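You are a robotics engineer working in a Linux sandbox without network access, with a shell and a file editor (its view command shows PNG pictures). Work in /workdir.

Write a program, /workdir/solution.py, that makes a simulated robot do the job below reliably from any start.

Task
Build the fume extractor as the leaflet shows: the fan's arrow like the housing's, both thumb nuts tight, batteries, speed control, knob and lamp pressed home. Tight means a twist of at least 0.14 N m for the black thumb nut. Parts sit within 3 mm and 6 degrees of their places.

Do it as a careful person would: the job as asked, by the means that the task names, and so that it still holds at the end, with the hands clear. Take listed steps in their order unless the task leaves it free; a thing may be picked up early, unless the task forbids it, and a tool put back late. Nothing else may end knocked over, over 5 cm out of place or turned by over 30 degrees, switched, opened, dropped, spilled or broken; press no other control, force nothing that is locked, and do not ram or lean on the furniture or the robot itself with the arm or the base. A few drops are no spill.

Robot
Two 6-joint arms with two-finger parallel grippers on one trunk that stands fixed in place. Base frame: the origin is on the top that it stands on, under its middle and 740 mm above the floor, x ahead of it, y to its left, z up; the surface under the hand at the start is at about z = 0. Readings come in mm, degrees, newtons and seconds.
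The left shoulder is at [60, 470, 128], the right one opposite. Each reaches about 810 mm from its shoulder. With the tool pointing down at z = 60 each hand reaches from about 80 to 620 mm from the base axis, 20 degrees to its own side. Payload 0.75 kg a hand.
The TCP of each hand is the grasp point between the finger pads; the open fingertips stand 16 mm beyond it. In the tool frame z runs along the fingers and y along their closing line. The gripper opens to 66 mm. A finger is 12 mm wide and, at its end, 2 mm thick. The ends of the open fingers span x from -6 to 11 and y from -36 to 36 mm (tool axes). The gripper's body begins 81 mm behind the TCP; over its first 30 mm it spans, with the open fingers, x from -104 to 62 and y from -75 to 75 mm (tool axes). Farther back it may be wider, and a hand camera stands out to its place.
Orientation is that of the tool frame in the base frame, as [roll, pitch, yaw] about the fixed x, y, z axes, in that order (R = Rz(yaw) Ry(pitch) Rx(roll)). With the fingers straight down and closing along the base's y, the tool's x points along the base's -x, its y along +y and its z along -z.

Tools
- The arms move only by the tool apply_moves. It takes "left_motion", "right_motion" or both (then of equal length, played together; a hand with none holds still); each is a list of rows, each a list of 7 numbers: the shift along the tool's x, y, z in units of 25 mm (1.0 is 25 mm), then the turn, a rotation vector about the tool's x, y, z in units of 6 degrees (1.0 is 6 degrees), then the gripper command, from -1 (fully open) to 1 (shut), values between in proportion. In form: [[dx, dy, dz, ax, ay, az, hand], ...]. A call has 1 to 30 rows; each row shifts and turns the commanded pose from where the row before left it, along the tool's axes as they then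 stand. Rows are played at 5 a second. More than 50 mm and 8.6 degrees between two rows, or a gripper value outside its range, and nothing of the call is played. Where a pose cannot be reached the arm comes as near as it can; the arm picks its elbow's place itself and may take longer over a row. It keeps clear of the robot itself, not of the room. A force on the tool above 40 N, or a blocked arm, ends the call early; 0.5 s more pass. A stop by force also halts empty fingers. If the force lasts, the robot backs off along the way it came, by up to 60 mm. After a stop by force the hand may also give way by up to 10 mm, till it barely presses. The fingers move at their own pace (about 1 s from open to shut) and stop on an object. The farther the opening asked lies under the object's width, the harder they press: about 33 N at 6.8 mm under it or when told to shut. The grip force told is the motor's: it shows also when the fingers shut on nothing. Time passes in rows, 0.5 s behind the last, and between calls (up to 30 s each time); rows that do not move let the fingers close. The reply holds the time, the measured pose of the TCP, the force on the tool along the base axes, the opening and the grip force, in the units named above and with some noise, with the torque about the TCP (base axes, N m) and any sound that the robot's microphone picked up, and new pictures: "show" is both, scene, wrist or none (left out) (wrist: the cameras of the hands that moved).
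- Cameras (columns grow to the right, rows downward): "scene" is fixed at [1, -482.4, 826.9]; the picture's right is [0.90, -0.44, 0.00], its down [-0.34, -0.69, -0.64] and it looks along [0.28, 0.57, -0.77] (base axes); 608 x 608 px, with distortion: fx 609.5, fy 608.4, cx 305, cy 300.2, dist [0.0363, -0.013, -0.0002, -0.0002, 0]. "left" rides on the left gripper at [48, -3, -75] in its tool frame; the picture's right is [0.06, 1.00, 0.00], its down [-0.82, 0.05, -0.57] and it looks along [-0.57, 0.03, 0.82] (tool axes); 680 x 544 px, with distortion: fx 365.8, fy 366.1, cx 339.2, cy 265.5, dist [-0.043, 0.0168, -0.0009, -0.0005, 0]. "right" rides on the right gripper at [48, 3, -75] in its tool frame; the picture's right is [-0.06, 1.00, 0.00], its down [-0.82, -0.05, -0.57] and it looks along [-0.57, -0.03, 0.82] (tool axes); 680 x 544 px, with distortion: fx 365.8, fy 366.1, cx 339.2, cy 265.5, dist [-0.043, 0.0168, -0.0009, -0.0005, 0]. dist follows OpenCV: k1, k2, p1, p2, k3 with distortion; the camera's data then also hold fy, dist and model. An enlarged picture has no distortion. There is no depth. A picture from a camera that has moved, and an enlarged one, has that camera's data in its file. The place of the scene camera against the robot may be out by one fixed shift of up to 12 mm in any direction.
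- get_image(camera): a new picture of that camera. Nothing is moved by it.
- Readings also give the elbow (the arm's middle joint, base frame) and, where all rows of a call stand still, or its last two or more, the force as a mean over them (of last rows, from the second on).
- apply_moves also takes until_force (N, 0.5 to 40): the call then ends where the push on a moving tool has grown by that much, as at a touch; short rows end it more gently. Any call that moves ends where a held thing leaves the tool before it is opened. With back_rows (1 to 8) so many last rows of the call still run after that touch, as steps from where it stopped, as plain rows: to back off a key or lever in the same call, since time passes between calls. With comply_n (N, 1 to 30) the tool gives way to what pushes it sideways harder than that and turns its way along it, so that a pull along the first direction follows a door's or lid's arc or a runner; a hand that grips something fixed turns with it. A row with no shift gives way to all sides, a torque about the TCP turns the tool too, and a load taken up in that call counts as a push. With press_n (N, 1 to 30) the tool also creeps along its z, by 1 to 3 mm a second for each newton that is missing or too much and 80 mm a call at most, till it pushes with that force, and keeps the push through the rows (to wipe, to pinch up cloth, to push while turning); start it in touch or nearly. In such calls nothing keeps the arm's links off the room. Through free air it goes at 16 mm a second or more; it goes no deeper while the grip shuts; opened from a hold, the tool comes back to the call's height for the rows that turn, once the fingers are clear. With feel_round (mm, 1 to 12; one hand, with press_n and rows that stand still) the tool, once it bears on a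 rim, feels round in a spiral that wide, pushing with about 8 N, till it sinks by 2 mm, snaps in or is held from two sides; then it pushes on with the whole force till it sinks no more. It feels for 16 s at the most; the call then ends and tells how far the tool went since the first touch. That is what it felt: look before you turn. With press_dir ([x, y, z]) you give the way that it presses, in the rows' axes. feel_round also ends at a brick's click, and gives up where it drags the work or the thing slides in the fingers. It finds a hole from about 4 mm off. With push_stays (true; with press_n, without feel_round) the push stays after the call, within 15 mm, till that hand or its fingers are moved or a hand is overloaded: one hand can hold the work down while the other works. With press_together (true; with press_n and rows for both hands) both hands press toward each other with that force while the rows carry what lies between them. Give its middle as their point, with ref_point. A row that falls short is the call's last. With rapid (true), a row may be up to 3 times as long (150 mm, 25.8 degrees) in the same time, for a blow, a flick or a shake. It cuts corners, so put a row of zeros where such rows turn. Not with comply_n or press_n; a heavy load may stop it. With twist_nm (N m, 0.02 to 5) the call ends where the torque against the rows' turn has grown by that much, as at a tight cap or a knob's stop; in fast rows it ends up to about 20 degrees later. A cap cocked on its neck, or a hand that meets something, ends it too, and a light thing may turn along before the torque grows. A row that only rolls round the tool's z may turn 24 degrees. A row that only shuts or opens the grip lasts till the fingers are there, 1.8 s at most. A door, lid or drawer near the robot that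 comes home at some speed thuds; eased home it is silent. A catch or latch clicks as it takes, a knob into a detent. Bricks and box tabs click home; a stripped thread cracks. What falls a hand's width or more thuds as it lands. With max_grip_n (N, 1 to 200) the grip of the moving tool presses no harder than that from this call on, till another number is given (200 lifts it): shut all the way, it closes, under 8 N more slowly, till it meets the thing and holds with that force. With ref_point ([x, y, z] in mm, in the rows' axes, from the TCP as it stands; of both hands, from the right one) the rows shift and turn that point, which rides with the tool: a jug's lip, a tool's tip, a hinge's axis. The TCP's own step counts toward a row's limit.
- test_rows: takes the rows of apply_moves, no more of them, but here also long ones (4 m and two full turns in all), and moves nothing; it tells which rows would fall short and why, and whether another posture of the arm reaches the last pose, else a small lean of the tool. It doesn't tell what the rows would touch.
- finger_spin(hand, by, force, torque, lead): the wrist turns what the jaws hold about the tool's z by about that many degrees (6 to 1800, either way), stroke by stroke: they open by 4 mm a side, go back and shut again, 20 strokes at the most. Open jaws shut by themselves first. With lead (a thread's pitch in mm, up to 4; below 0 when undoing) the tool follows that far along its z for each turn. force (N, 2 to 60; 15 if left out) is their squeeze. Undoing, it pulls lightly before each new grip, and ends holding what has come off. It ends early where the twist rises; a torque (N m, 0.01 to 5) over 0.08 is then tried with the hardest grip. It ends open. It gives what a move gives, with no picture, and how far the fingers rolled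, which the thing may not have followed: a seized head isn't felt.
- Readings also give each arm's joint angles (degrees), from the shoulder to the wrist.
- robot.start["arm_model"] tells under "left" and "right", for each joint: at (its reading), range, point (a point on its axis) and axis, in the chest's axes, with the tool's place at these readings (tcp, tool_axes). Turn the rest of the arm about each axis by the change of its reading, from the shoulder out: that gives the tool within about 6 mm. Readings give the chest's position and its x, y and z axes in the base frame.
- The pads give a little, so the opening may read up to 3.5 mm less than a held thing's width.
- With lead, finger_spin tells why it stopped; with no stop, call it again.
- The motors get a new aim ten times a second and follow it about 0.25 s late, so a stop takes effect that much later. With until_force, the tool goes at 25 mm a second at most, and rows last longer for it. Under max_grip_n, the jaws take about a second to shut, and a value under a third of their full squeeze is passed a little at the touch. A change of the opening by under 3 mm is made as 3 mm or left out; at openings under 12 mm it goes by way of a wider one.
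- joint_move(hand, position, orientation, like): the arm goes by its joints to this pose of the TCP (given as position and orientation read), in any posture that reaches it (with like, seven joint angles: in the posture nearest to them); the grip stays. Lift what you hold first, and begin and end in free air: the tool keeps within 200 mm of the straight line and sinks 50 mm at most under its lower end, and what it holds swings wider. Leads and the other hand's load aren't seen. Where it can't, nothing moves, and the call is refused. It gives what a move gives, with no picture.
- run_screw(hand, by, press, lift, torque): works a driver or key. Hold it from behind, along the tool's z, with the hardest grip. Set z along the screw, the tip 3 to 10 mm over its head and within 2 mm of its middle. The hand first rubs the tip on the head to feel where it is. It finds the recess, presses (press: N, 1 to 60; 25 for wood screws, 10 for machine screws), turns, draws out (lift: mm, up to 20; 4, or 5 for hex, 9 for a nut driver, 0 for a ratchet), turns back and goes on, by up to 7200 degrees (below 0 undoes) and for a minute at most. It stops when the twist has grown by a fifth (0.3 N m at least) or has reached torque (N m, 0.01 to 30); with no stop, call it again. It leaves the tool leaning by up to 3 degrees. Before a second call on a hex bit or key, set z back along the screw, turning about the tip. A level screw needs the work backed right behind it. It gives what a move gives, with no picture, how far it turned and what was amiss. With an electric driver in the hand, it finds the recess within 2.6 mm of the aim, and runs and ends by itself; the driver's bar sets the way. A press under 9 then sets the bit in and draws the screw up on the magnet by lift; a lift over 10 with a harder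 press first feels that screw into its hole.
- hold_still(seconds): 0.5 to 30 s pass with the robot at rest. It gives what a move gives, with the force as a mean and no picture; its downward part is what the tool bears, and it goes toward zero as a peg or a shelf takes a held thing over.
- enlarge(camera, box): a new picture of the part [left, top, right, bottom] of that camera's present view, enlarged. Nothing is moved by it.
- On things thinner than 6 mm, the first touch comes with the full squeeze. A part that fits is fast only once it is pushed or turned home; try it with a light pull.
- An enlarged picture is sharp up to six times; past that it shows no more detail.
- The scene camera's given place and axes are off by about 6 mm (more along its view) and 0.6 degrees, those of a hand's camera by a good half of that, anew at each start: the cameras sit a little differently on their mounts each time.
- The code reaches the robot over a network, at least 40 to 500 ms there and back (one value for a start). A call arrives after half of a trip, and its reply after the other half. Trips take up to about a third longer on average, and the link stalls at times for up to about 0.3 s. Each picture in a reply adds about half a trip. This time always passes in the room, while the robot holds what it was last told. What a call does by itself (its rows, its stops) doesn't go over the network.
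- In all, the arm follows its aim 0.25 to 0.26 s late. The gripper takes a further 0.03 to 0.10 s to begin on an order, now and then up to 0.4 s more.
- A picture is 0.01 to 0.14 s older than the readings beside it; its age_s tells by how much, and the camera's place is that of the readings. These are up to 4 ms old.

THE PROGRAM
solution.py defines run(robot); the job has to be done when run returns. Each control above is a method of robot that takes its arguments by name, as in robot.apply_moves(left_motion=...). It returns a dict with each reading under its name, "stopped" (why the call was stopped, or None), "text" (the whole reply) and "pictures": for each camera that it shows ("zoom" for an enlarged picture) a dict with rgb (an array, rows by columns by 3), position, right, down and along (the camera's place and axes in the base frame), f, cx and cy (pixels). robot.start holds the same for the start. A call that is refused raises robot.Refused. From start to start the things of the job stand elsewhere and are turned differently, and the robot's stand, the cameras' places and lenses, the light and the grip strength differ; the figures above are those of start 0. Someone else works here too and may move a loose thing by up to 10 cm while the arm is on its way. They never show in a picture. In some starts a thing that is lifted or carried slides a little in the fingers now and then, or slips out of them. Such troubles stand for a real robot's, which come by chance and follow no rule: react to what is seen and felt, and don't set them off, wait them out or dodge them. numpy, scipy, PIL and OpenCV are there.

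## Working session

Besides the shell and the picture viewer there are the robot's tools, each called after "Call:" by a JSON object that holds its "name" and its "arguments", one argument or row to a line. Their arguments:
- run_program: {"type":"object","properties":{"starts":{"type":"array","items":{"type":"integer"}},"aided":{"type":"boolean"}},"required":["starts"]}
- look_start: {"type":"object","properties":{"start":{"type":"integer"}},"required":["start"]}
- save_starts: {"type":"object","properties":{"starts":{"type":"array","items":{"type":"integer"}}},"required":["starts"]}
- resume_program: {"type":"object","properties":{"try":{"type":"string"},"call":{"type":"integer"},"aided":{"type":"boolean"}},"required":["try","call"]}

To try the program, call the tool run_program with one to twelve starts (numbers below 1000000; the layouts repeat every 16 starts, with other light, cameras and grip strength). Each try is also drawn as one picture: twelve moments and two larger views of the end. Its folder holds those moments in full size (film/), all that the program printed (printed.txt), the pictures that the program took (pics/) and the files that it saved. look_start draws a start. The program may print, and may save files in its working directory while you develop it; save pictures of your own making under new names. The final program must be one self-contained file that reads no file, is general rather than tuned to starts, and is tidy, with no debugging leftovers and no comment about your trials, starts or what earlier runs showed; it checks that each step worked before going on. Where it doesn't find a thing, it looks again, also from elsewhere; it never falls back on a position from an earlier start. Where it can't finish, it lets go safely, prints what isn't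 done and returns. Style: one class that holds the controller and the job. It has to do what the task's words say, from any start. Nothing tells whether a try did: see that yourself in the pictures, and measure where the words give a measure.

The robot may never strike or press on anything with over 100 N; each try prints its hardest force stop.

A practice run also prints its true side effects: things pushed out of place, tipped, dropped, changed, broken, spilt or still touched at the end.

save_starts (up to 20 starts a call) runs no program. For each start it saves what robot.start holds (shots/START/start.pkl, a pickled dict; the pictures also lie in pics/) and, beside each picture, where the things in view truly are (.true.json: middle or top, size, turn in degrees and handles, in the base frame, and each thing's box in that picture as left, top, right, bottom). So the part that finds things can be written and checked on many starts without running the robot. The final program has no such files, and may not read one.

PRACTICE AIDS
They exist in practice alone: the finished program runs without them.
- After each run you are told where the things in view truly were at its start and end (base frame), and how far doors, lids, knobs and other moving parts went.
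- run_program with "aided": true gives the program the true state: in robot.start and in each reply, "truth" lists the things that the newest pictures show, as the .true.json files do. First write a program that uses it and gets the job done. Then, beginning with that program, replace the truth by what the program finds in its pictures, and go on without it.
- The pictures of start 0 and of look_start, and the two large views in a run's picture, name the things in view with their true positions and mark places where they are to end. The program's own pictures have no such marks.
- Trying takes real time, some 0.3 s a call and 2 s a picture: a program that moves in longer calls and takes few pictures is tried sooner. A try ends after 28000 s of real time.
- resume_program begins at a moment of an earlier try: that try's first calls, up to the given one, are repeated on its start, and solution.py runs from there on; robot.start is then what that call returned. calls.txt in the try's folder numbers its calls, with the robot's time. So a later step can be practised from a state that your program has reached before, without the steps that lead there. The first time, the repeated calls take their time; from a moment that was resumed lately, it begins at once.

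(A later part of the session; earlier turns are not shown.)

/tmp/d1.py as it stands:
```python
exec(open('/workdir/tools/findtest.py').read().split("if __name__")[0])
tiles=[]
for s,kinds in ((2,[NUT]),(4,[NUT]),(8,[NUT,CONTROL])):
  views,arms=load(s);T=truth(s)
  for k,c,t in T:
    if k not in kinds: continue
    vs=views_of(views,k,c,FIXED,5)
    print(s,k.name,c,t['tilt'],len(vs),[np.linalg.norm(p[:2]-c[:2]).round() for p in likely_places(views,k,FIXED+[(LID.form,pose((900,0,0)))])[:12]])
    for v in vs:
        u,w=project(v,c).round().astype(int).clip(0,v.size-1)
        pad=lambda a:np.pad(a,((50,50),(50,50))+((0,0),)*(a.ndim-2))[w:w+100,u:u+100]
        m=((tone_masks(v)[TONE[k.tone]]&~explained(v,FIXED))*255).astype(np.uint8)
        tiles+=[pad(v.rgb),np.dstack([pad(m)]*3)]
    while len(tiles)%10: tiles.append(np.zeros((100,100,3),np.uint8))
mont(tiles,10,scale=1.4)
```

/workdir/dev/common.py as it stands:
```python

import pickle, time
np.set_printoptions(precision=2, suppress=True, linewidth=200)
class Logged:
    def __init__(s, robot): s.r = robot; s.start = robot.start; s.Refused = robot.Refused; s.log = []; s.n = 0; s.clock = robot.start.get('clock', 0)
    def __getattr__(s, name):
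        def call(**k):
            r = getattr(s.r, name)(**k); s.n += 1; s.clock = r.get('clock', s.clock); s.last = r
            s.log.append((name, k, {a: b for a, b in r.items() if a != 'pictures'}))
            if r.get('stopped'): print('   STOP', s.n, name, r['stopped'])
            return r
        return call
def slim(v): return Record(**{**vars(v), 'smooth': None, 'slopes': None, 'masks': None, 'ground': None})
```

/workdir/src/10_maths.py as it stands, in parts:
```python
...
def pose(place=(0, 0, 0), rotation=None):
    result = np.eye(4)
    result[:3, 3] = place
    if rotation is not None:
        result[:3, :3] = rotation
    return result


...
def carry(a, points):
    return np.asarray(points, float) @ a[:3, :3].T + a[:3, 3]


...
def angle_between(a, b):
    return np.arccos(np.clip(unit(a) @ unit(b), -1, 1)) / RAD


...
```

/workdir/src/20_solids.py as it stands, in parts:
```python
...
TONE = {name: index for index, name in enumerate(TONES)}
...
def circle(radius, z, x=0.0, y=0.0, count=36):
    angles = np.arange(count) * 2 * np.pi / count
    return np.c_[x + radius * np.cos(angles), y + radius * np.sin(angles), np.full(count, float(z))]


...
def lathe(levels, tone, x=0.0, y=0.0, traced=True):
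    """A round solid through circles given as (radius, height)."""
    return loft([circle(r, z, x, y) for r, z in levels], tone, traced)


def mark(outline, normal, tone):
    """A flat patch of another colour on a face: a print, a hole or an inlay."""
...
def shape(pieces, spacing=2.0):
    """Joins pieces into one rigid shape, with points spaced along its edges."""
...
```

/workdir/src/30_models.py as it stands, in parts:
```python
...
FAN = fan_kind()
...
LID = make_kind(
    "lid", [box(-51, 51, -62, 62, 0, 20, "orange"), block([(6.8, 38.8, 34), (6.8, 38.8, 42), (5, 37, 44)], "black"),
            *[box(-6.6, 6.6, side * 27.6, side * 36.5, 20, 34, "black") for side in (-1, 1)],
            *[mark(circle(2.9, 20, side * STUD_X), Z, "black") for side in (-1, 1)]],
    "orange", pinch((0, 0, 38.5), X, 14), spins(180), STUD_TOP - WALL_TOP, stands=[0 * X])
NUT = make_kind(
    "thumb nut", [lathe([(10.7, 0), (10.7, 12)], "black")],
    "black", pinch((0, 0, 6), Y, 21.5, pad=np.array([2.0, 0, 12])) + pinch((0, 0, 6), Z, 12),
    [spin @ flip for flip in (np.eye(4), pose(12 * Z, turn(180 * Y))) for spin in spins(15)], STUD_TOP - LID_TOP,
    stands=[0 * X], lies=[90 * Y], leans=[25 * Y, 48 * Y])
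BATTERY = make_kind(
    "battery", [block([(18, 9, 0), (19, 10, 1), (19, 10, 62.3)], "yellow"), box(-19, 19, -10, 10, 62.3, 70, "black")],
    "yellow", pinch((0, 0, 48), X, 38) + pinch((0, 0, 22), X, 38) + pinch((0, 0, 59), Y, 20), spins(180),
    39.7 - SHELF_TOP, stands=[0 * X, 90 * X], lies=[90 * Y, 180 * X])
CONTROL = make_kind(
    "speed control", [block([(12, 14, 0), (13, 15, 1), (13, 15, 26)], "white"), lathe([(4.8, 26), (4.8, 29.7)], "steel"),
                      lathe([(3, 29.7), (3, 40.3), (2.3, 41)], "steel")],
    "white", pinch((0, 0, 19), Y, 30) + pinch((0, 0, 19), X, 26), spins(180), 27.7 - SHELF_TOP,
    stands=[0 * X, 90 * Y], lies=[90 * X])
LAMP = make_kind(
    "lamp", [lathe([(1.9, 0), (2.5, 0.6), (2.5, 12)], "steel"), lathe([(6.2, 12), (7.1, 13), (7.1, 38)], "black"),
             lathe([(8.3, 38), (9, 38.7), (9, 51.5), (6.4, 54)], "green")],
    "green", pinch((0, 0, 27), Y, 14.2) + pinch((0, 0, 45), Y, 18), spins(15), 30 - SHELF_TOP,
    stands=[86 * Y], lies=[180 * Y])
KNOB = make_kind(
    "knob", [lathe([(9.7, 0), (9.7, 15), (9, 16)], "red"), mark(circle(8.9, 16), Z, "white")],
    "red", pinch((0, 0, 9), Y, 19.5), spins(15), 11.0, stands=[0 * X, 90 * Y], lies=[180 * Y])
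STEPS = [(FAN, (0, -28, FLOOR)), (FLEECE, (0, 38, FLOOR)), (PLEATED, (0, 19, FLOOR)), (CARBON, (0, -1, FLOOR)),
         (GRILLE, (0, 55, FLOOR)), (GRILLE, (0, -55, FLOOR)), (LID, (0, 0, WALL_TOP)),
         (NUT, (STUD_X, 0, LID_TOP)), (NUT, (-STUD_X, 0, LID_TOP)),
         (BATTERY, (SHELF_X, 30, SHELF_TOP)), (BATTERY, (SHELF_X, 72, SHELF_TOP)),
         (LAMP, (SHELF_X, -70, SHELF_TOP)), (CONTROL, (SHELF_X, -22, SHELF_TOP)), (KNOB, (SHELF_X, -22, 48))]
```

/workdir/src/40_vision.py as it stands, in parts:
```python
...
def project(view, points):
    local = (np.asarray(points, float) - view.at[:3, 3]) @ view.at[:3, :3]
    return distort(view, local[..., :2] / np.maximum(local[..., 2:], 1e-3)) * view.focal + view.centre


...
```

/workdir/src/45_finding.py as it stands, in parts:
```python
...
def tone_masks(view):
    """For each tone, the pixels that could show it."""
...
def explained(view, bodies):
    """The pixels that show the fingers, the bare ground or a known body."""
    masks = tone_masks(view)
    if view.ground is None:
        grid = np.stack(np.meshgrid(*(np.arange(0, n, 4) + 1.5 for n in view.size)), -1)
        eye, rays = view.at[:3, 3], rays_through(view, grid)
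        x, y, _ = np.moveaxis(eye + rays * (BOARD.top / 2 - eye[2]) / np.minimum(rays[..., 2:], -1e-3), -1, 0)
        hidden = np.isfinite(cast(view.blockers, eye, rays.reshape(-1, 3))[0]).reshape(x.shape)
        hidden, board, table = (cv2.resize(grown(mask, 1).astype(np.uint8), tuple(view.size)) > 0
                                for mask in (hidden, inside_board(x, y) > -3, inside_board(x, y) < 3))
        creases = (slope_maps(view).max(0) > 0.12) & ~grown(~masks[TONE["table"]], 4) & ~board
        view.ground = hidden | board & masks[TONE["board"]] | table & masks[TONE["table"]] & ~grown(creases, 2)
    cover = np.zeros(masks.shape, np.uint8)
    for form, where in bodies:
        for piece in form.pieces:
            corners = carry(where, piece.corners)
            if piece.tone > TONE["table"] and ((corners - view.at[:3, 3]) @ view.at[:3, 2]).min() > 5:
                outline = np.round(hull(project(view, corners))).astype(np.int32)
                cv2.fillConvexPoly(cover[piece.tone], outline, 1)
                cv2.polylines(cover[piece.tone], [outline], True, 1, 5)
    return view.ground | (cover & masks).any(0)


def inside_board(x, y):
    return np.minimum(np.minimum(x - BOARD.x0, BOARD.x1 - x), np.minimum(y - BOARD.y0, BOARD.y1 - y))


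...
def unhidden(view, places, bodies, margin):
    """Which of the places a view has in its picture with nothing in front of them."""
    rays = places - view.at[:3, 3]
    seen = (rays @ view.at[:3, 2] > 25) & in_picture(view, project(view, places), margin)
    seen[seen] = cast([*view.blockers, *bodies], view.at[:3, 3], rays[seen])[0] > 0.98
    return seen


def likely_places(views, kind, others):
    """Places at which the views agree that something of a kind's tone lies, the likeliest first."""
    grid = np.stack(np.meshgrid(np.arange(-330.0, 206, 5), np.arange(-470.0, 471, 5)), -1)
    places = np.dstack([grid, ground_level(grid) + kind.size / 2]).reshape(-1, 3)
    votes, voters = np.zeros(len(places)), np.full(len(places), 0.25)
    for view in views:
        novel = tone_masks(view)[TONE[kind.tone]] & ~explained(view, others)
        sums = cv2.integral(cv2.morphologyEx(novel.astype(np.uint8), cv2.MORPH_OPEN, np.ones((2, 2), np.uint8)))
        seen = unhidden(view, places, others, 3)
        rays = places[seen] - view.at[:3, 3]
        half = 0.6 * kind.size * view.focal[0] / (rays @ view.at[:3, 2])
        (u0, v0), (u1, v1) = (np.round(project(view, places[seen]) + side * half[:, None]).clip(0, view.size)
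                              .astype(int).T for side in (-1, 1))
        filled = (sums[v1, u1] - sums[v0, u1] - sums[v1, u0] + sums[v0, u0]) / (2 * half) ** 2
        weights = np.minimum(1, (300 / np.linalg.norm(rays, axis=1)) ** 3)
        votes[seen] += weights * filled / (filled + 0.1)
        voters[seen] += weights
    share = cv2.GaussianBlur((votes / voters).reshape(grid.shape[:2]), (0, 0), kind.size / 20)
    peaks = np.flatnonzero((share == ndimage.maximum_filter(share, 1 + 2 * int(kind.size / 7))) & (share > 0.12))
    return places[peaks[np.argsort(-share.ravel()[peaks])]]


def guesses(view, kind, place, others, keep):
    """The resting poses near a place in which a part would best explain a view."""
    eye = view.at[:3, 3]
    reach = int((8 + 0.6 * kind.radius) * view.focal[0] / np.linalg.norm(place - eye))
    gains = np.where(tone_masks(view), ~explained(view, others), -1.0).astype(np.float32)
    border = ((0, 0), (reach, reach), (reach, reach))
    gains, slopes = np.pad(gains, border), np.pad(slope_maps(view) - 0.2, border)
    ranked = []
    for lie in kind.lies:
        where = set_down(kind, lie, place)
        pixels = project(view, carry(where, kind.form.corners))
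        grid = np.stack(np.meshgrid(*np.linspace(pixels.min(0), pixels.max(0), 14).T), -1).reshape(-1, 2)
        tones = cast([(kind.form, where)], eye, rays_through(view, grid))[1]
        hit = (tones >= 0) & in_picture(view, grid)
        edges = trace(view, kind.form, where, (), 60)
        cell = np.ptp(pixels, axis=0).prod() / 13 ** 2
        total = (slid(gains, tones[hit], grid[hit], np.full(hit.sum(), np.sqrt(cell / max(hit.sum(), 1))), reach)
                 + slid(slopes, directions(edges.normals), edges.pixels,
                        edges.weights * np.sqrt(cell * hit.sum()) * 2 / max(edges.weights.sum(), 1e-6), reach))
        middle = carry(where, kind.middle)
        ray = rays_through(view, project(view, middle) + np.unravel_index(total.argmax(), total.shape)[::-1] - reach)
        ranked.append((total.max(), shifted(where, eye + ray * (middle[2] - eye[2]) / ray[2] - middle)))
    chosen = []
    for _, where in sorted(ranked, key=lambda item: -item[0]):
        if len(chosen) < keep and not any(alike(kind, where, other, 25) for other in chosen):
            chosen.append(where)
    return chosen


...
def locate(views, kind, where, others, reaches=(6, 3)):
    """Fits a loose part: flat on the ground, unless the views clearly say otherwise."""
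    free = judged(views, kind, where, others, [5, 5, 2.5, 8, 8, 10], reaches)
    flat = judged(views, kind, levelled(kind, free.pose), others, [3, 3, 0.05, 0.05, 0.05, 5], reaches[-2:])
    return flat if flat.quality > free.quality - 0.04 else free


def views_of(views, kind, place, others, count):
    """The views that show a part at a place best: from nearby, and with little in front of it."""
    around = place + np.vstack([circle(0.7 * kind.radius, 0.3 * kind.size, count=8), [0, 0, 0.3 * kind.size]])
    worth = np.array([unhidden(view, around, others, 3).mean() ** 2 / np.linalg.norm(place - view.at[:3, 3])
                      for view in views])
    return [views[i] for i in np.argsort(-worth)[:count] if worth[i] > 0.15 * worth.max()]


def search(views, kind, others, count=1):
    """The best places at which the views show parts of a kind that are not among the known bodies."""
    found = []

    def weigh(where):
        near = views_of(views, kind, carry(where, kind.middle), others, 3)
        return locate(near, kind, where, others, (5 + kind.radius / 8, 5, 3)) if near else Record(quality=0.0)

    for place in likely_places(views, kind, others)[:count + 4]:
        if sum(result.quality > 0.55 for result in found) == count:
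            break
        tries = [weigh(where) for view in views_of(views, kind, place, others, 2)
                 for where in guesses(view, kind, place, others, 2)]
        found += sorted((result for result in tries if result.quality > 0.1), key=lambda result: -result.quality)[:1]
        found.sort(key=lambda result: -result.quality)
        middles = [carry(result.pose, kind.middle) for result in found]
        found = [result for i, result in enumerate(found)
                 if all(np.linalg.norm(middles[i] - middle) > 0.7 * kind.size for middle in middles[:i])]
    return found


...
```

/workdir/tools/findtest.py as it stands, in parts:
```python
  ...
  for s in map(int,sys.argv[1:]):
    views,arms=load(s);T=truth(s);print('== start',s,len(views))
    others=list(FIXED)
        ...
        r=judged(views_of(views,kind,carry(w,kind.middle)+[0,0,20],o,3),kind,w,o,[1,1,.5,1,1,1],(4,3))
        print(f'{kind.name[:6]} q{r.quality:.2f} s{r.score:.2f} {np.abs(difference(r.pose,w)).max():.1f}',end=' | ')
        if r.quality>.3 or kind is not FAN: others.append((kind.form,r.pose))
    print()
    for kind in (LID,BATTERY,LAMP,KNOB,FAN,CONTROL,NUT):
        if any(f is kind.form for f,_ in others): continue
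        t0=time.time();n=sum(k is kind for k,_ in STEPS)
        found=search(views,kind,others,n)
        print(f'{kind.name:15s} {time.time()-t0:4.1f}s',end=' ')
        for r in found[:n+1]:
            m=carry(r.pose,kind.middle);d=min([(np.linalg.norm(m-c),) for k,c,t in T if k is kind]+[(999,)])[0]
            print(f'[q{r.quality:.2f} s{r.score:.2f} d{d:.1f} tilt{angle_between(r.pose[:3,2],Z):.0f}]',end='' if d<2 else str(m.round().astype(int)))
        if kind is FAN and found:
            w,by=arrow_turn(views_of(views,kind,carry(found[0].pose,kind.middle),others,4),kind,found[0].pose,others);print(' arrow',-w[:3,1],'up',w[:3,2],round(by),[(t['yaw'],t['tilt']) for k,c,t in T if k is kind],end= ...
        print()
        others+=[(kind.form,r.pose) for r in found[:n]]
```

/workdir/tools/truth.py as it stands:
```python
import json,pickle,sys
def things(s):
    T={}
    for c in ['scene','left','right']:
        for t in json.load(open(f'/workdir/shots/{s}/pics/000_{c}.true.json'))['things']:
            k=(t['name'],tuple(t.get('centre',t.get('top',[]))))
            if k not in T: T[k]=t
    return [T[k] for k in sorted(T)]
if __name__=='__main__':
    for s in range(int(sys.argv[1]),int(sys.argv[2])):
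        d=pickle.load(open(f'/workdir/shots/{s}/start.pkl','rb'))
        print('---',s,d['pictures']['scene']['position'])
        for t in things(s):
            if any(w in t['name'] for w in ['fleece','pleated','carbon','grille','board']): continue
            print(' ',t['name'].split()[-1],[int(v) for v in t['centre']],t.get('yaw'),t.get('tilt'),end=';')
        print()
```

View /workdir/pics/m.png

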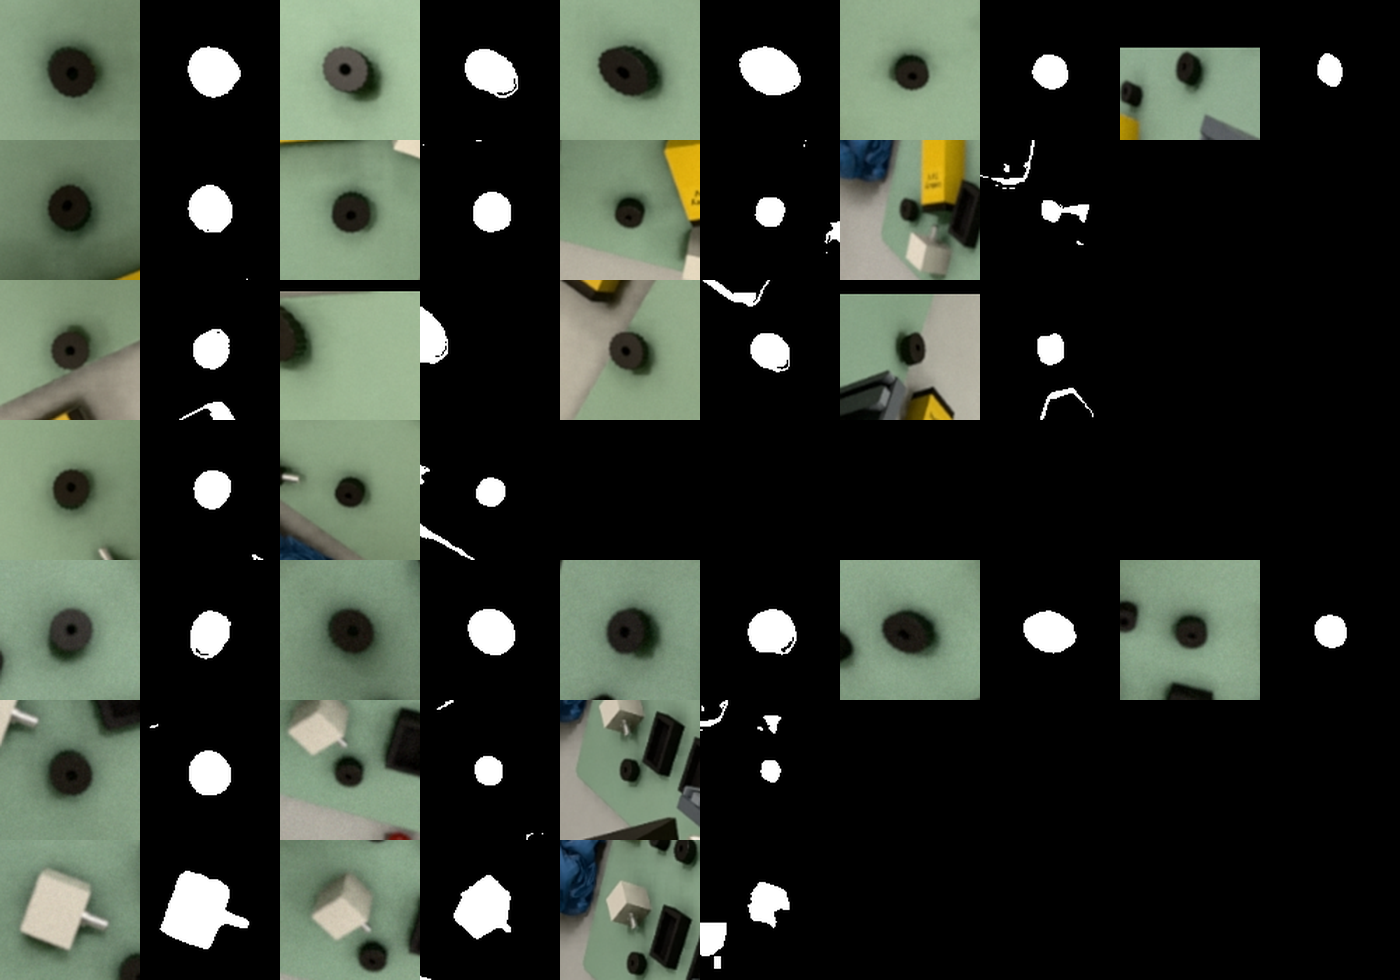

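```bash
cd /workdir; python3 - <<'E'
s=open('src/45_finding.py').read()
a=s.index("        half = 0.6 * kind.size");b=s.index("        weights = np.minimum(1, (300")
s=s[:a]+'''        pixels, scale = project(view, places[seen]), view.focal[0] / (rays @ view.at[:3, 2])
        inner, outer = (filled(sums, pixels, half * scale) for half in (0.55 * kind.size, 1.3 * kind.radius + 6))
        excess = np.maximum(inner - 1.5 * outer, 0)
'''+s[b:]
s=s.replace("weights * filled / (filled + 0.1)","weights * excess / (excess + 0.08)")
s=s.replace('''def likely_places''','''def filled(sums, pixels, half):
    """The share of set pixels in squares around some pixels, from a mask's integral picture."""
    (u0, v0), (u1, v1) = (np.round(pixels + side * half[:, None]).clip(0, np.array(sums.shape[::-1]) - 1).astype(int).T
                          for side in (-1, 1))
    return (sums[v1, u1] - sums[v0, u1] - sums[v1, u0] + sums[v0, u0]) / np.maximum((u1 - u0) * (v1 - v0), 1)


def likely_places''').replace("np.arange(-330.0, 206, 5)","np.arange(-330.0, 196, 5)")
open('src/45_finding.py','w').write(s)
E
export OMP_NUM_THREADS=1 OPENBLAS_NUM_THREADS=1; (python3 tools/findtest.py 2 4 5 6 8 9 > /tmp/a.txt 2>&1 &  python3 tools/findtest.py 10 11 12 14 15 > /tmp/b.txt 2>&1; wait); cat /tmp/a.txt /tmp/b.txt | cut -c1-175
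```

```text
== start 2 16
fan q0.02 s0.09 0.3 | carbon q0.48 s0.61 1.2 | pleate q0.70 s0.77 0.5 | fleece q0.60 s0.70 1.0 | grille q0.49 s0.72 1.3 | grille q0.56 s0.74 0.8 | 
lid              5.6s [q0.63 s0.82 d0.2 tilt0]
battery          5.5s [q0.76 s0.85 d0.5 tilt90][q0.66 s0.80 d0.3 tilt90]
lamp             2.9s [q0.59 s0.73 d0.4 tilt88]
knob             3.0s [q0.82 s0.92 d0.6 tilt87]
fan              8.6s [q0.47 s0.70 d0.5 tilt0][q0.25 s0.29 d294.6 tilt105][-221  402   25] arrow [-0.91  0.41  0.  ] up [ 0. -0.  1.] 310 [(156.0, 0)]
speed control    3.7s [q0.59 s0.70 d0.5 tilt90]
thumb nut        4.7s [q0.72 s0.88 d1.1 tilt2][q0.68 s0.82 d0.5 tilt4]
== start 4 17
fan q0.06 s0.17 0.9 | carbon q0.71 s0.84 0.5 | pleate q0.71 s0.82 0.6 | fleece q0.63 s0.73 0.6 | grille q0.47 s0.77 1.1 | grille q0.47 s0.78 1.0 | 
lid              5.9s [q0.63 s0.83 d0.2 tilt0]
battery          9.5s [q0.67 s0.80 d0.2 tilt90][q0.44 s0.74 d0.6 tilt90]
lamp             3.4s [q0.62 s0.77 d0.6 tilt86]
knob             4.2s [q0.55 s0.85 d0.3 tilt0]
fan              4.3s [q0.64 s0.75 d0.6 tilt90] arrow [-0. -0. -1.] up [-1.    0.09  0.  ] 25 [(-5.0, 90)]
speed control   12.0s [q0.31 s0.34 d378.0 tilt85][174 -69  10][q0.21 s0.22 d229.1 tilt90][-253  160   13]
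thumb nut       10.4s [q0.62 s0.78 d1.6 tilt23][q0.22 s0.31 d484.7 tilt90][-68 302  19][q0.20 s0.46 d362.2 tilt31][193   4  14]
== start 5 16
fan q0.05 s0.24 0.8 | carbon q0.66 s0.80 0.7 | pleate q0.70 s0.77 0.6 | fleece q0.61 s0.78 0.3 | grille q0.57 s0.82 0.4 | grille q0.59 s0.84 0.6 | 
lid              6.0s [q0.70 s0.87 d0.2 tilt0]
battery         11.5s [q0.67 s0.83 d0.8 tilt90][q0.55 s0.85 d1.0 tilt82]
lamp             6.4s [q0.51 s0.79 d0.9 tilt104][q0.13 s0.33 d274.8 tilt86][62 49 16]
knob             3.6s [q0.62 s0.87 d0.5 tilt0]
fan              9.4s [q0.52 s0.75 d0.1 tilt0][q0.27 s0.35 d218.4 tilt90][-320  -28   13] arrow [-0.7   0.71  0.  ] up [ 0. -0.  1.] 233 [(134.0, 0)]
speed control    4.0s [q0.68 s0.83 d1.4 tilt90]
thumb nut        5.6s [q0.73 s0.86 d0.2 tilt0][q0.64 s0.76 d0.2 tilt0]
== start 6 17
fan q0.02 s0.09 0.7 | carbon q0.73 s0.81 0.7 | pleate q0.61 s0.75 0.4 | fleece q0.50 s0.60 1.7 | grille q0.59 s0.70 1.2 | grille q0.64 s0.76 0.4 | 
lid              5.9s [q0.70 s0.84 d0.1 tilt0]
battery          6.2s [q0.77 s0.91 d0.5 tilt90][q0.71 s0.80 d0.2 tilt90]
lamp             9.4s [q0.52 s0.76 d0.8 tilt86][q0.11 s0.33 d378.3 tilt180][ 196 -103   27]
knob             3.9s [q0.57 s0.84 d0.2 tilt0]
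fan              4.2s [q0.60 s0.73 d0.1 tilt0] arrow [ 1.    0.05 -0.  ] up [ 0. -0.  1.] 242 [(2.0, 0)]
speed control    3.6s [q0.70 s0.70 d3.3 tilt93][-155 -244   15]
thumb nut        5.5s [q0.73 s0.83 d1.3 tilt26][q0.71 s0.81 d1.7 tilt24]
== start 8 16
fan q0.04 s0.18 0.9 | carbon q0.66 s0.80 0.5 | pleate q0.78 s0.85 0.4 | fleece q0.67 s0.78 0.3 | grille q0.43 s0.81 0.4 | grille q0.50 s0.75 0.8 | 
lid              5.9s [q0.66 s0.83 d0.1 tilt0]
battery          5.9s [q0.70 s0.80 d0.6 tilt90][q0.59 s0.72 d0.1 tilt90]
lamp             9.9s [q0.48 s0.68 d0.4 tilt86][q0.12 s0.39 d226.0 tilt86][  58 -163   16]
knob             4.1s [q0.68 s0.79 d1.0 tilt87]
fan              4.1s [q0.60 s0.68 d1.7 tilt1] arrow [ 1.    0.04 -0.  ] up [ 0.01 -0.02  1.  ] 190 [(1.0, 0)]
speed control   12.3s [q0.50 s0.63 d0.8 tilt90][q0.20 s0.22 d383.9 tilt90][-157   40   13]
thumb nut        4.9s [q0.58 s0.72 d0.1 tilt0][q0.57 s0.76 d2.1 tilt29][  93 -260   13]
== start 9 17
fan q0.04 s0.17 0.5 | carbon q0.73 s0.82 0.4 | pleate q0.66 s0.76 0.4 | fleece q0.64 s0.79 0.2 | grille q0.60 s0.83 0.8 | grille q0.36 s0.81 0.6 | 
lid              5.7s [q0.73 s0.90 d0.3 tilt0]
battery          6.2s [q0.73 s0.83 d0.7 tilt90][q0.56 s0.87 d0.2 tilt90]
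lamp             7.4s [q0.55 s0.76 d0.8 tilt86][q0.18 s0.50 d591.7 tilt170][-21 271  35]
knob             2.8s [q0.68 s0.91 d0.6 tilt0]
fan              8.6s [q0.47 s0.74 d0.5 tilt0][q0.19 s0.23 d147.7 tilt98][-224  401   22] arrow [0.02 1.   0.  ] up [-0. -0.  1.] 185 [(89.0, 0)]
speed control   11.1s [q0.39 s0.39 d439.3 tilt88][169  52  11][q0.27 s0.33 d32.1 tilt90][  -5 -383   13]
thumb nut        5.5s [q0.71 s0.79 d0.9 tilt14][q0.64 s0.81 d0.3 tilt0]
== start 10 16
fan q0.03 s0.18 1.0 | carbon q0.58 s0.64 0.7 | pleate q0.60 s0.74 0.7 | fleece q0.52 s0.77 0.4 | grille q0.63 s0.68 0.9 | grille q0.63 s0.69 0.9 | 
lid              5.4s [q0.65 s0.79 d1.4 tilt0]
battery          5.2s [q0.86 s0.91 d1.4 tilt84][q0.59 s0.81 d1.1 tilt91]
lamp             3.2s [q0.62 s0.77 d0.7 tilt86]
knob             3.4s [q0.37 s0.67 d0.5 tilt0]
fan              7.4s [q0.54 s0.67 d0.4 tilt0][q0.27 s0.32 d422.8 tilt83][-372  -27   10] arrow [-0.99  0.13 -0.  ] up [-0. -0.  1.] 257 [(173.0, 0)]
speed control   10.7s [q0.27 s0.31 d294.3 tilt90][ -39 -402   13][q0.25 s0.34 d133.9 tilt87][-150 -151   11]
thumb nut        5.0s [q0.66 s0.77 d0.8 tilt17][q0.62 s0.75 d0.2 tilt0]
== start 11 16
fan q0.03 s0.15 0.4 | carbon q0.60 s0.77 0.4 | pleate q0.66 s0.76 0.8 | fleece q0.60 s0.75 0.4 | grille q0.46 s0.82 0.5 | grille q0.57 s0.86 0.6 | 
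lid              5.2s [q0.67 s0.84 d0.1 tilt0]
battery          6.3s [q0.80 s0.85 d0.2 tilt90][q0.72 s0.83 d0.2 tilt90]
lamp             3.5s [q0.60 s0.78 d0.5 tilt86]
knob             3.5s [q0.57 s0.86 d0.1 tilt0]
fan              9.6s [q0.47 s0.67 d0.2 tilt0][q0.31 s0.37 d262.7 tilt91][-341  -25   19] arrow [-1.    0.02 -0.  ] up [-0. -0.  1.] 240 [(179.0, 0)]
speed control   11.4s [q0.47 s0.67 d0.3 tilt90][q0.27 s0.31 d95.3 tilt91][ -67 -395   16]
thumb nut       12.0s [q0.57 s0.78 d0.2 tilt0][q0.48 s0.57 d4.0 tilt0][-142 -208    6][q0.28 s0.31 d318.0 tilt90][62 50 19]
== start 12 16
fan q0.02 s0.12 0.4 | carbon q0.51 s0.70 0.8 | pleate q0.62 s0.81 0.7 | fleece q0.62 s0.76 0.7 | grille q0.51 s0.79 0.8 | grille q0.63 s0.81 0.7 | 
lid              5.5s [q0.66 s0.80 d0.1 tilt0]
battery          5.9s [q0.84 s0.93 d0.3 tilt90][q0.73 s0.85 d0.6 tilt90]
lamp             3.4s [q0.55 s0.76 d0.1 tilt86]
knob             3.5s [q0.63 s0.86 d0.2 tilt0]
fan              3.7s [q0.64 s0.79 d0.5 tilt90] arrow [ 0. -0. -1.] up [-0.54 -0.84 -0.  ] 21 [(-122.0, 90)]
speed control   10.4s [q0.28 s0.29 d219.2 tilt90][-152   27   13][q0.26 s0.36 d307.3 tilt90][ -81 -401   15]
thumb nut       11.1s [q0.69 s0.78 d0.6 tilt5][q0.43 s0.79 d0.3 tilt0][q0.38 s0.45 d447.0 tilt90][-12 260  19]
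== start 14 16
fan q0.03 s0.17 0.6 | carbon q0.81 s0.87 0.4 | pleate q0.85 s0.90 0.5 | fleece q0.78 s0.91 0.4 | grille q0.65 s0.83 0.5 | grille q0.65 s0.82 0.4 | 
lid              5.8s [q0.67 s0.87 d0.3 tilt0]
battery          5.6s [q0.75 s0.84 d0.5 tilt90][q0.67 s0.74 d0.3 tilt90]
lamp             3.2s [q0.64 s0.75 d0.9 tilt86]
knob             3.8s [q0.45 s0.69 d0.4 tilt0]
fan              4.5s [q0.64 s0.76 d0.5 tilt0] arrow [ 1.    0.02 -0.  ] up [0. 0. 1.] 99 [(1.0, 0)]
speed control    8.7s [q0.69 s0.81 d999.0 tilt90][-104 -332   21][q0.35 s0.38 d999.0 tilt84][187  58  13]
thumb nut        5.7s [q0.72 s0.79 d1.4 tilt0][q0.65 s0.80 d0.1 tilt0]
== start 15 15
fan q0.04 s0.15 0.6 | carbon q0.79 s0.85 1.0 | pleate q0.68 s0.82 0.9 | fleece q0.64 s0.82 0.4 | grille q0.43 s0.79 0.4 | grille q0.63 s0.82 0.7 | 
lid              5.4s [q0.63 s0.77 d0.4 tilt0]
battery          5.6s [q0.68 s0.83 d0.5 tilt90][q0.61 s0.74 d0.4 tilt90]
lamp             8.0s [q0.50 s0.68 d0.3 tilt86]
knob             3.3s [q0.49 s0.84 d0.1 tilt0]
fan              8.9s [q0.47 s0.73 d2.3 tilt0][-164  163   38][q0.25 s0.26 d552.4 tilt69][-257 -381   10] arrow [-0.93  0.36  0.  ] up [ 0. -0.  1.] 307 [(159.0, 0)]
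speed control   10.3s [q0.52 s0.67 d0.5 tilt90][q0.30 s0.34 d201.9 tilt90][ 122 -470   15]
thumb nut        5.3s [q0.61 s0.73 d0.1 tilt0][q0.57 s0.82 d1.6 tilt31]
```

```bash
cd /workdir; sed -i 's/for s,kinds in .*/for s,kinds in ((4,[NUT,CONTROL]),(9,[CONTROL]),(10,[CONTROL]),(12,[CONTROL]),(6,[CONTROL])):/; s/\[np.linalg.norm(p\[:2\]-c\[:2\]).round() for/[int(np.linalg.norm(p[:2]-c[:2])) for/; s/\[:12\]/[:22]/' /tmp/d1.py; python3 /tmp/d1.py
```

```text
4 thumb nut [-124. -179.   14.] 0 4 [226, 213, 306, 373, 1, 51, 130, 352, 450, 226, 462, 486, 325, 413, 447, 467, 409, 322, 471, 234, 303, 274]
4 thumb nut [  45. -327.   14.] 0 2 [3, 64, 374, 373, 224, 270, 351, 332, 548, 450, 593, 588, 534, 567, 485, 621, 538, 146, 617, 287, 498, 338]
4 speed control [-204.  -64.   13.] 90 5 [159, 133, 227, 374, 264, 109, 395, 389, 331, 449, 348, 443, 272, 274, 369, 518, 220, 199, 339, 414, 182, 429]
9 speed control [  16. -360.   21.] 90 3 [447, 53, 675, 608, 407, 693, 481, 95, 316, 392, 521, 338, 142, 138, 527, 202, 182, 158, 252, 520, 229, 284]
10 speed control [-267. -216.   13.] 90 2 [292, 130, 431, 146, 107, 154, 419, 475, 159, 279, 205, 546, 522, 241, 248, 341, 266, 470, 371, 470, 185, 173]
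12 speed control [-270. -158.   13.] 90 4 [220, 152, 368, 288, 443, 437, 173, 323, 239, 234, 120, 512, 452, 484, 217, 508, 488, 409, 167, 435, 362, 192]
6 speed control [-153. -244.   17.] 101 2 [21, 305, 195, 359, 584, 292, 99, 420, 289, 154, 479, 149, 637, 605, 310, 204, 457, 86, 153, 134, 652, 353]
```

View /workdir/pics/m.png

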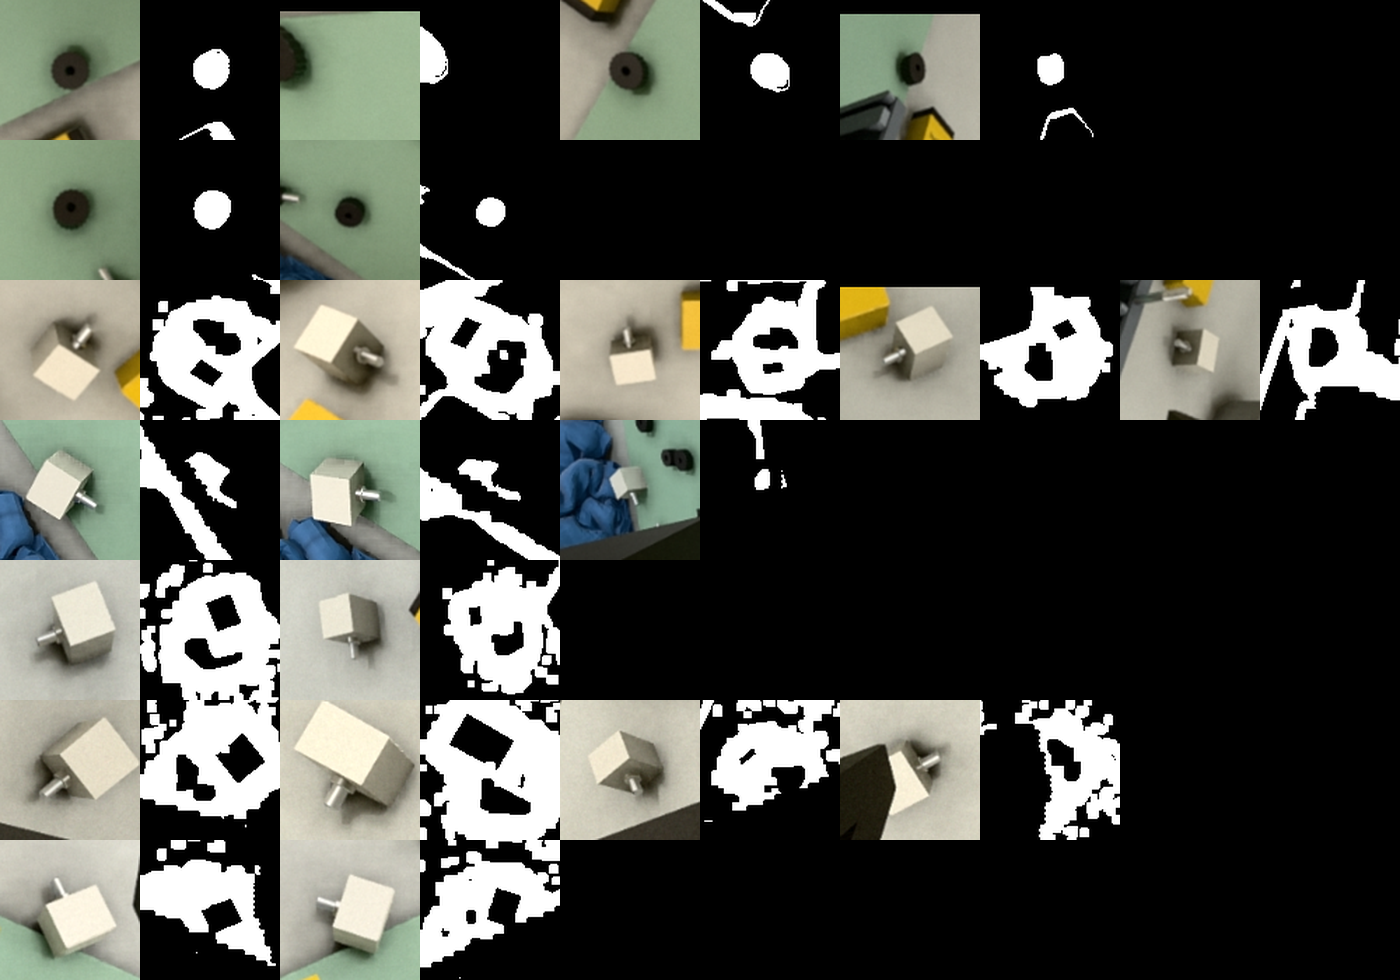

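```bash
cd /workdir; python3 - <<'E'
s=open('src/45_finding.py').read()
a=s.index("        creases = (slope_maps");b=s.index("    cover = np.zeros")
s=s[:a]+'''        pale = masks[TONE["table"]] & table & ~hidden
        cream = np.log(view.smooth + 10) @ np.array([2.0, 0.5, -1.5], np.float32)
        usual = cv2.blur(cream * pale, (91, 91)) / (cv2.blur(pale.astype(np.float32), (91, 91)) + 1e-4)
        view.ground = hidden | board & masks[TONE["board"]] | pale & (cv2.blur(cream, (3, 3)) < usual + 0.14)
'''+s[b:]
s=s.replace('''    return flat if flat.quality > free.quality - 0.04 else free''','''    corners = carry(flat.pose, kind.form.corners)
    on_rim = abs(inside_board(corners[:, 0], corners[:, 1]).clip(-6, 6).mean()) < 5.9
    return flat if flat.quality > free.quality - (0.03 if on_rim else 0.2) else free''')
open('src/45_finding.py','w').write(s)
s=open('src/30_models.py').read()
s=s.replace('''[lathe([(10.7, 0), (10.7, 12)], "black")],''','''[lathe([(10.7, 0), (10.7, 12)], "black"), mark(circle(2.7, 12), Z, "black"),
                  mark(circle(2.7, 0), -Z, "black")],''')
open('src/30_models.py','w').write(s)
E
sed -i 's/for s,kinds in .*/for s,kinds in ((4,[CONTROL]),(9,[CONTROL]),(10,[CONTROL]),(12,[CONTROL]),(6,[CONTROL]),(0,[CONTROL]),(2,[CONTROL])):/' /tmp/d1.py; python3 /tmp/d1.py
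```

```text
4 speed control [-204.  -64.   13.] 90 5 [16, 472, 399, 546, 439, 319, 380, 402, 524, 428, 409, 162, 461, 353, 351, 569, 527, 423, 116, 457]
9 speed control [  16. -360.   21.] 90 3 [7, 461, 257, 297, 402, 521, 734, 83, 692, 765, 696, 178, 532, 66, 290, 256, 703, 587, 658, 438]
10 speed control [-267. -216.   13.] 90 2 [10, 479, 273, 688, 577, 619, 540, 596, 576, 674, 512, 546, 516, 441, 569, 87, 547, 601, 492, 145]
12 speed control [-270. -158.   13.] 90 4 [506, 10, 382, 648, 545, 466, 541, 483, 528, 451, 216, 90, 488, 200, 314, 168, 383, 183, 223]
6 speed control [-153. -244.   17.] 101 2 [9, 354, 468, 282, 660, 427, 560, 185, 620, 518, 311, 569, 615, 581, 328, 234, 585, 482, 376, 649, 285]
0 speed control [-181. -171.   13.] 90 3 [7, 368, 202, 497, 457, 520, 398, 611, 506, 351, 372, 415, 167, 541, 248, 578, 266]
2 speed control [  98. -253.   21.] 90 4 [7, 337, 468, 618, 181, 595, 524, 409, 645, 576, 280, 524, 718, 457, 644, 165]
```

View /workdir/pics/m.png

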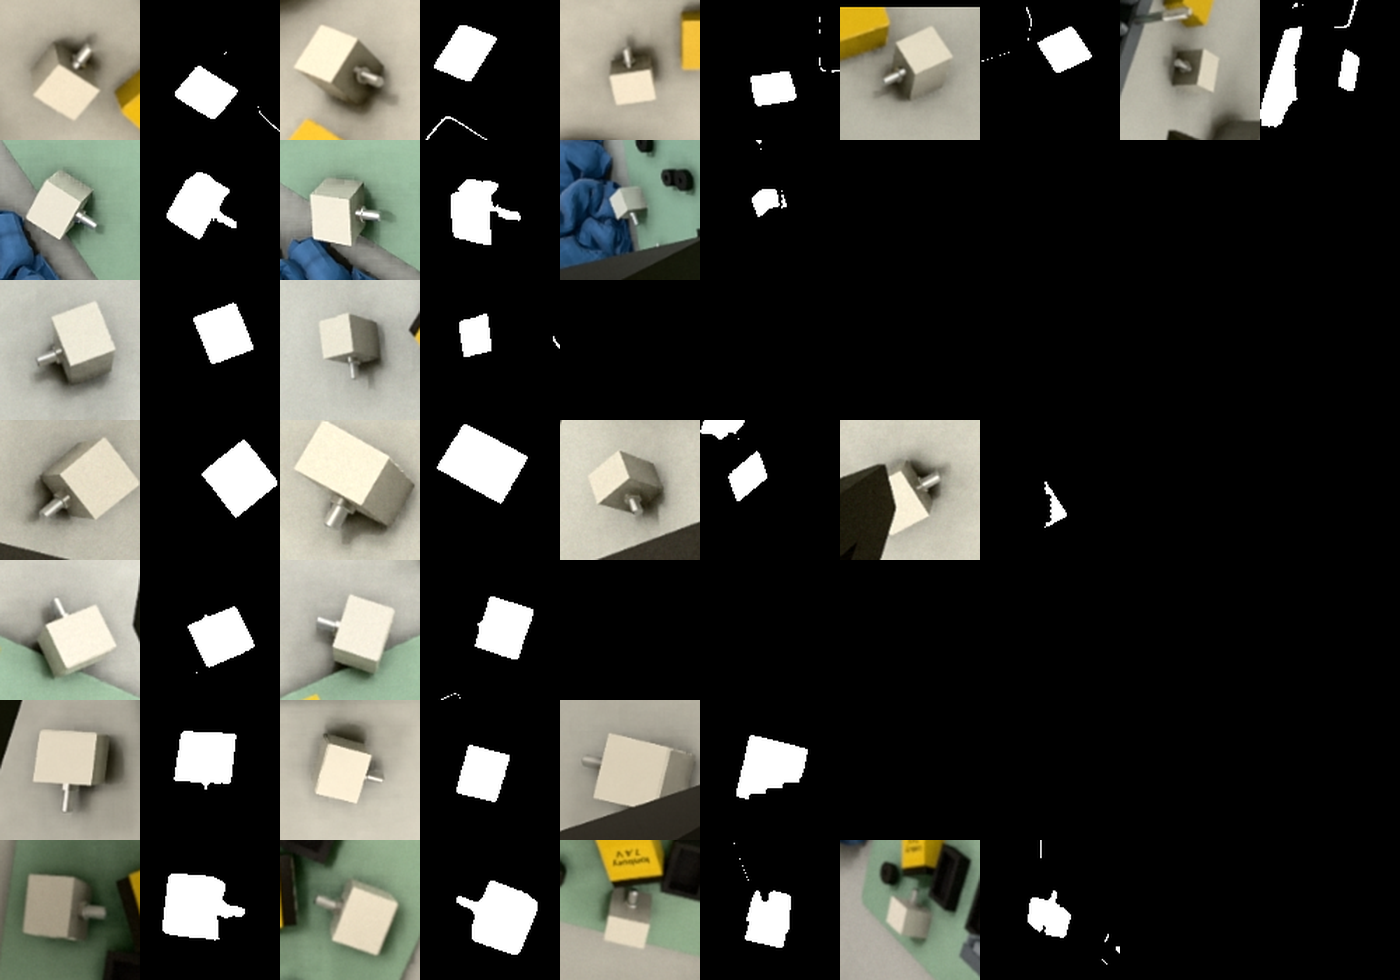

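```bash
cd /workdir; python3 - <<'E'
s=open('/workdir/tools/findtest.py').read()
a=s.index("        print(f'{kind.name[:6]} q")
s=s[:a]+'''        if r.quality>.3 or kind is not FAN: others.append((kind.form,r.pose))
    t0=time.time()
    for kind in (LID,BATTERY,LAMP,KNOB,FAN,CONTROL,NUT):
        if any(f is kind.form for f,_ in others): continue
        n=sum(k is kind for k,_ in STEPS)
        found=search(views,kind,others,n)
        print(kind.name.split()[-1][:4],end=' ')
        for i,r in enumerate(found[:n+1]):
            m=carry(r.pose,kind.middle);d,tl=min([(np.linalg.norm(m-c),t['tilt']) for k,c,t in T if k is kind]+[(999,0)])
            tilt=angle_between(r.pose[:3,2],Z);e=min(abs(tilt-tl),abs(180-tilt-tl))
            print(f'{r.quality:.2f}' if i<n else f'({r.quality:.2f})',end=' ')
            if i<n and (d>1.5 or e>4): print(f'!d{d:.1f} t{tilt:.0f}/{tl}',end=' ')
        if len(found)<n: print('MISSING',end=' ')
        others+=[(kind.form,r.pose) for r in found[:n]]
    print(round(time.time()-t0),'s')
'''
s=s.replace("print('== start',s,len(views))","print(s,end=': ')")
open('/workdir/tools/findtest.py','w').write(s)
E
export OMP_NUM_THREADS=1 OPENBLAS_NUM_THREADS=1; (python3 tools/findtest.py 2 4 5 6 8 9 > /tmp/a.txt 2>&1 &  python3 tools/findtest.py 0 10 11 12 14 15 > /tmp/b.txt 2>&1; wait); cat /tmp/a.txt /tmp/b.txt
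```

```text
2: lid 0.63 batt 0.76 0.66 lamp 0.59 knob 0.82 fan 0.47 (0.15) cont 0.59 nut 0.62 0.60 37 s
4: lid 0.63 batt 0.67 0.44 lamp 0.62 knob 0.55 fan 0.64 cont 0.63 nut 0.53 0.22 !d215.2 t90/0 (0.22) 43 s
5: lid 0.70 batt 0.67 0.55 lamp 0.51 (0.13) knob 0.62 fan 0.52 (0.27) cont 0.61 nut 0.73 0.64 51 s
6: lid 0.70 batt 0.77 0.71 lamp 0.52 (0.11) knob 0.57 fan 0.60 cont 0.69 !d3.4 t93/101 nut 0.65 0.60 41 s
8: lid 0.66 batt 0.70 0.59 lamp 0.47 (0.12) knob 0.59 fan 0.60 !d1.7 t1/0 cont 0.50 (0.43) nut 0.67 !d256.3 t90/0 0.58 (0.47) 45 s
9: lid 0.73 batt 0.73 0.56 lamp 0.55 (0.10) knob 0.68 fan 0.47 (0.20) cont 0.60 !d1.8 t92/90 nut 0.66 0.65 42 s
0: lid 0.65 batt 0.73 0.71 lamp 0.51 (0.12) knob 0.55 cont 0.73 nut 0.75 0.67 31 s
10: lid 0.65 batt 0.86 0.59 lamp 0.65 knob 0.37 fan 0.54 (0.22) cont 0.76 nut 0.66 !d0.5 t6/0 0.66 !d0.7 t5/0 38 s
11: lid 0.67 batt 0.80 0.72 lamp 0.60 knob 0.57 fan 0.47 (0.24) cont 0.47 (0.47) nut 0.57 0.48 !d4.0 t0/47 (0.29) 57 s
12: lid 0.66 batt 0.84 0.73 lamp 0.55 knob 0.63 fan 0.64 cont 0.62 (0.36) nut 0.65 0.43 (0.37) 41 s
14: lid 0.67 batt 0.75 0.71 lamp 0.64 knob 0.45 fan 0.64 cont 0.69 !d999.0 t90/0 nut 0.66 0.65 36 s
15: lid 0.63 batt 0.68 0.61 lamp 0.50 knob 0.49 fan 0.40 (0.23) cont 0.52 (0.45) nut 0.63 0.47 (0.38) 52 s
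```

```bash
cd /workdir; python3 - <<'E'
s=open('src/45_finding.py').read()
s=s.replace('''def likely_places(views, kind, others):
    """Places at which the views agree that something of a kind's tone lies, the likeliest first."""''','''def likely_places(views, kind, others):
    """Places at which the views agree that something new of a kind's tone lies, each with its share of the votes."""''')
s=s.replace("novel = tone_masks(view)[TONE[kind.tone]] & ~explained(view, others)","novel = tone_masks(view)[TONE[kind.tone]] & view.novel")
s=s.replace("    return places[peaks[np.argsort(-share.ravel()[peaks])]]","    return sorted(zip(places[peaks], share.ravel()[peaks]), key=lambda item: -item[1])")
s=s.replace("def guesses(view, kind, place, others, keep):","def guesses(view, kind, place, keep):").replace("np.where(tone_masks(view), ~explained(view, others), -1.0)","np.where(tone_masks(view), view.novel, -1.0)")
a=s.index("    for place in likely_places(views");b=s.index("        found.sort(key")
s=s[:a]+'''    for view in views:
        view.novel = ~explained(view, others)
    for place, share in likely_places(views, kind, others)[:count + 4]:
        if sum(result.quality > 0.45 for result in found) >= count:
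            break
        tries = [weigh(where) for view in views_of(views, kind, place, others, 2)
                 for where in guesses(view, kind, place, 2)]
        for result in sorted((result for result in tries if result.quality > 0.1), key=lambda r: -r.quality)[:1]:
            strayed = np.linalg.norm((carry(result.pose, kind.middle) - place)[:2]) > kind.radius + 5
            result.quality *= min(1.0, share / 0.4) * (0.6 if strayed else 1.0)
            result.seed = share
            found.append(result)
'''+s[b:]
s=s.replace('''    worth = np.array([unhidden(view, around, others, 3).mean() ** 2 /''','''    worth = np.array([unhidden(view, around, others, 3).mean() ** 3 /''')
open('src/45_finding.py','w').write(s)
s=open('tools/findtest.py').read().replace("print(f'{r.quality:.2f}' if i<n else f'({r.quality:.2f})',end=' ')","print(('%.2f/%.1f' if i<n else '(%.2f/%.1f)')%(r.quality,r.seed),end=' ')")
open('tools/findtest.py','w').write(s)
s=open('dev/common.py').read().replace("'ground': None}","'ground': None, 'novel': None}")
open('dev/common.py','w').write(s)
E
export OMP_NUM_THREADS=1 OPENBLAS_NUM_THREADS=1; (python3 tools/findtest.py 4 8 12 > /tmp/a.txt 2>&1 &  python3 tools/findtest.py 10 11 15 > /tmp/b.txt 2>&1; wait); cat /tmp/a.txt /tmp/b.txt
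```

```text
4: lid 0.63/0.8 batt 0.79/0.7 0.67/0.8 lamp 0.62/0.6 knob 0.55/0.4 fan 0.64/0.8 cont 0.63/0.7 nut 0.53/0.6 0.19/0.5 (0.13/0.4) 41 s
8: lid 0.66/0.8 batt 0.70/0.8 0.59/0.8 lamp 0.47/0.8 knob 0.59/0.7 fan 0.60/0.8 !d1.7 t1/0 cont 0.50/0.7 nut 0.58/0.7 0.47/0.7 33 s
12: lid 0.66/0.8 batt 0.84/0.8 0.73/0.8 lamp 0.55/0.8 knob 0.63/0.5 fan 0.64/0.8 cont 0.62/0.6 (0.36/0.6) nut 0.65/0.7 0.43/0.7 (0.37/0.4) 42 s
10: lid 0.62/0.8 batt 0.86/0.7 0.59/0.7 lamp 0.65/0.7 knob 0.37/0.6 fan 0.54/0.7 cont 0.76/0.6 nut 0.66/0.6 !d0.5 t6/0 0.66/0.7 !d0.7 t5/0 32 s
11: lid 0.68/0.8 batt 0.80/0.8 0.72/0.8 lamp 0.60/0.7 knob 0.57/0.4 fan 0.47/0.8 cont 0.47/0.7 nut 0.57/0.7 0.48/0.7 !d4.0 t0/47 34 s
15: lid 0.62/0.8 batt 0.68/0.8 0.65/0.8 lamp 0.50/0.8 knob 0.47/0.4 fan 0.37/0.8 (0.23/0.6) cont 0.52/0.8 nut 0.63/0.7 0.47/0.7 36 s
```

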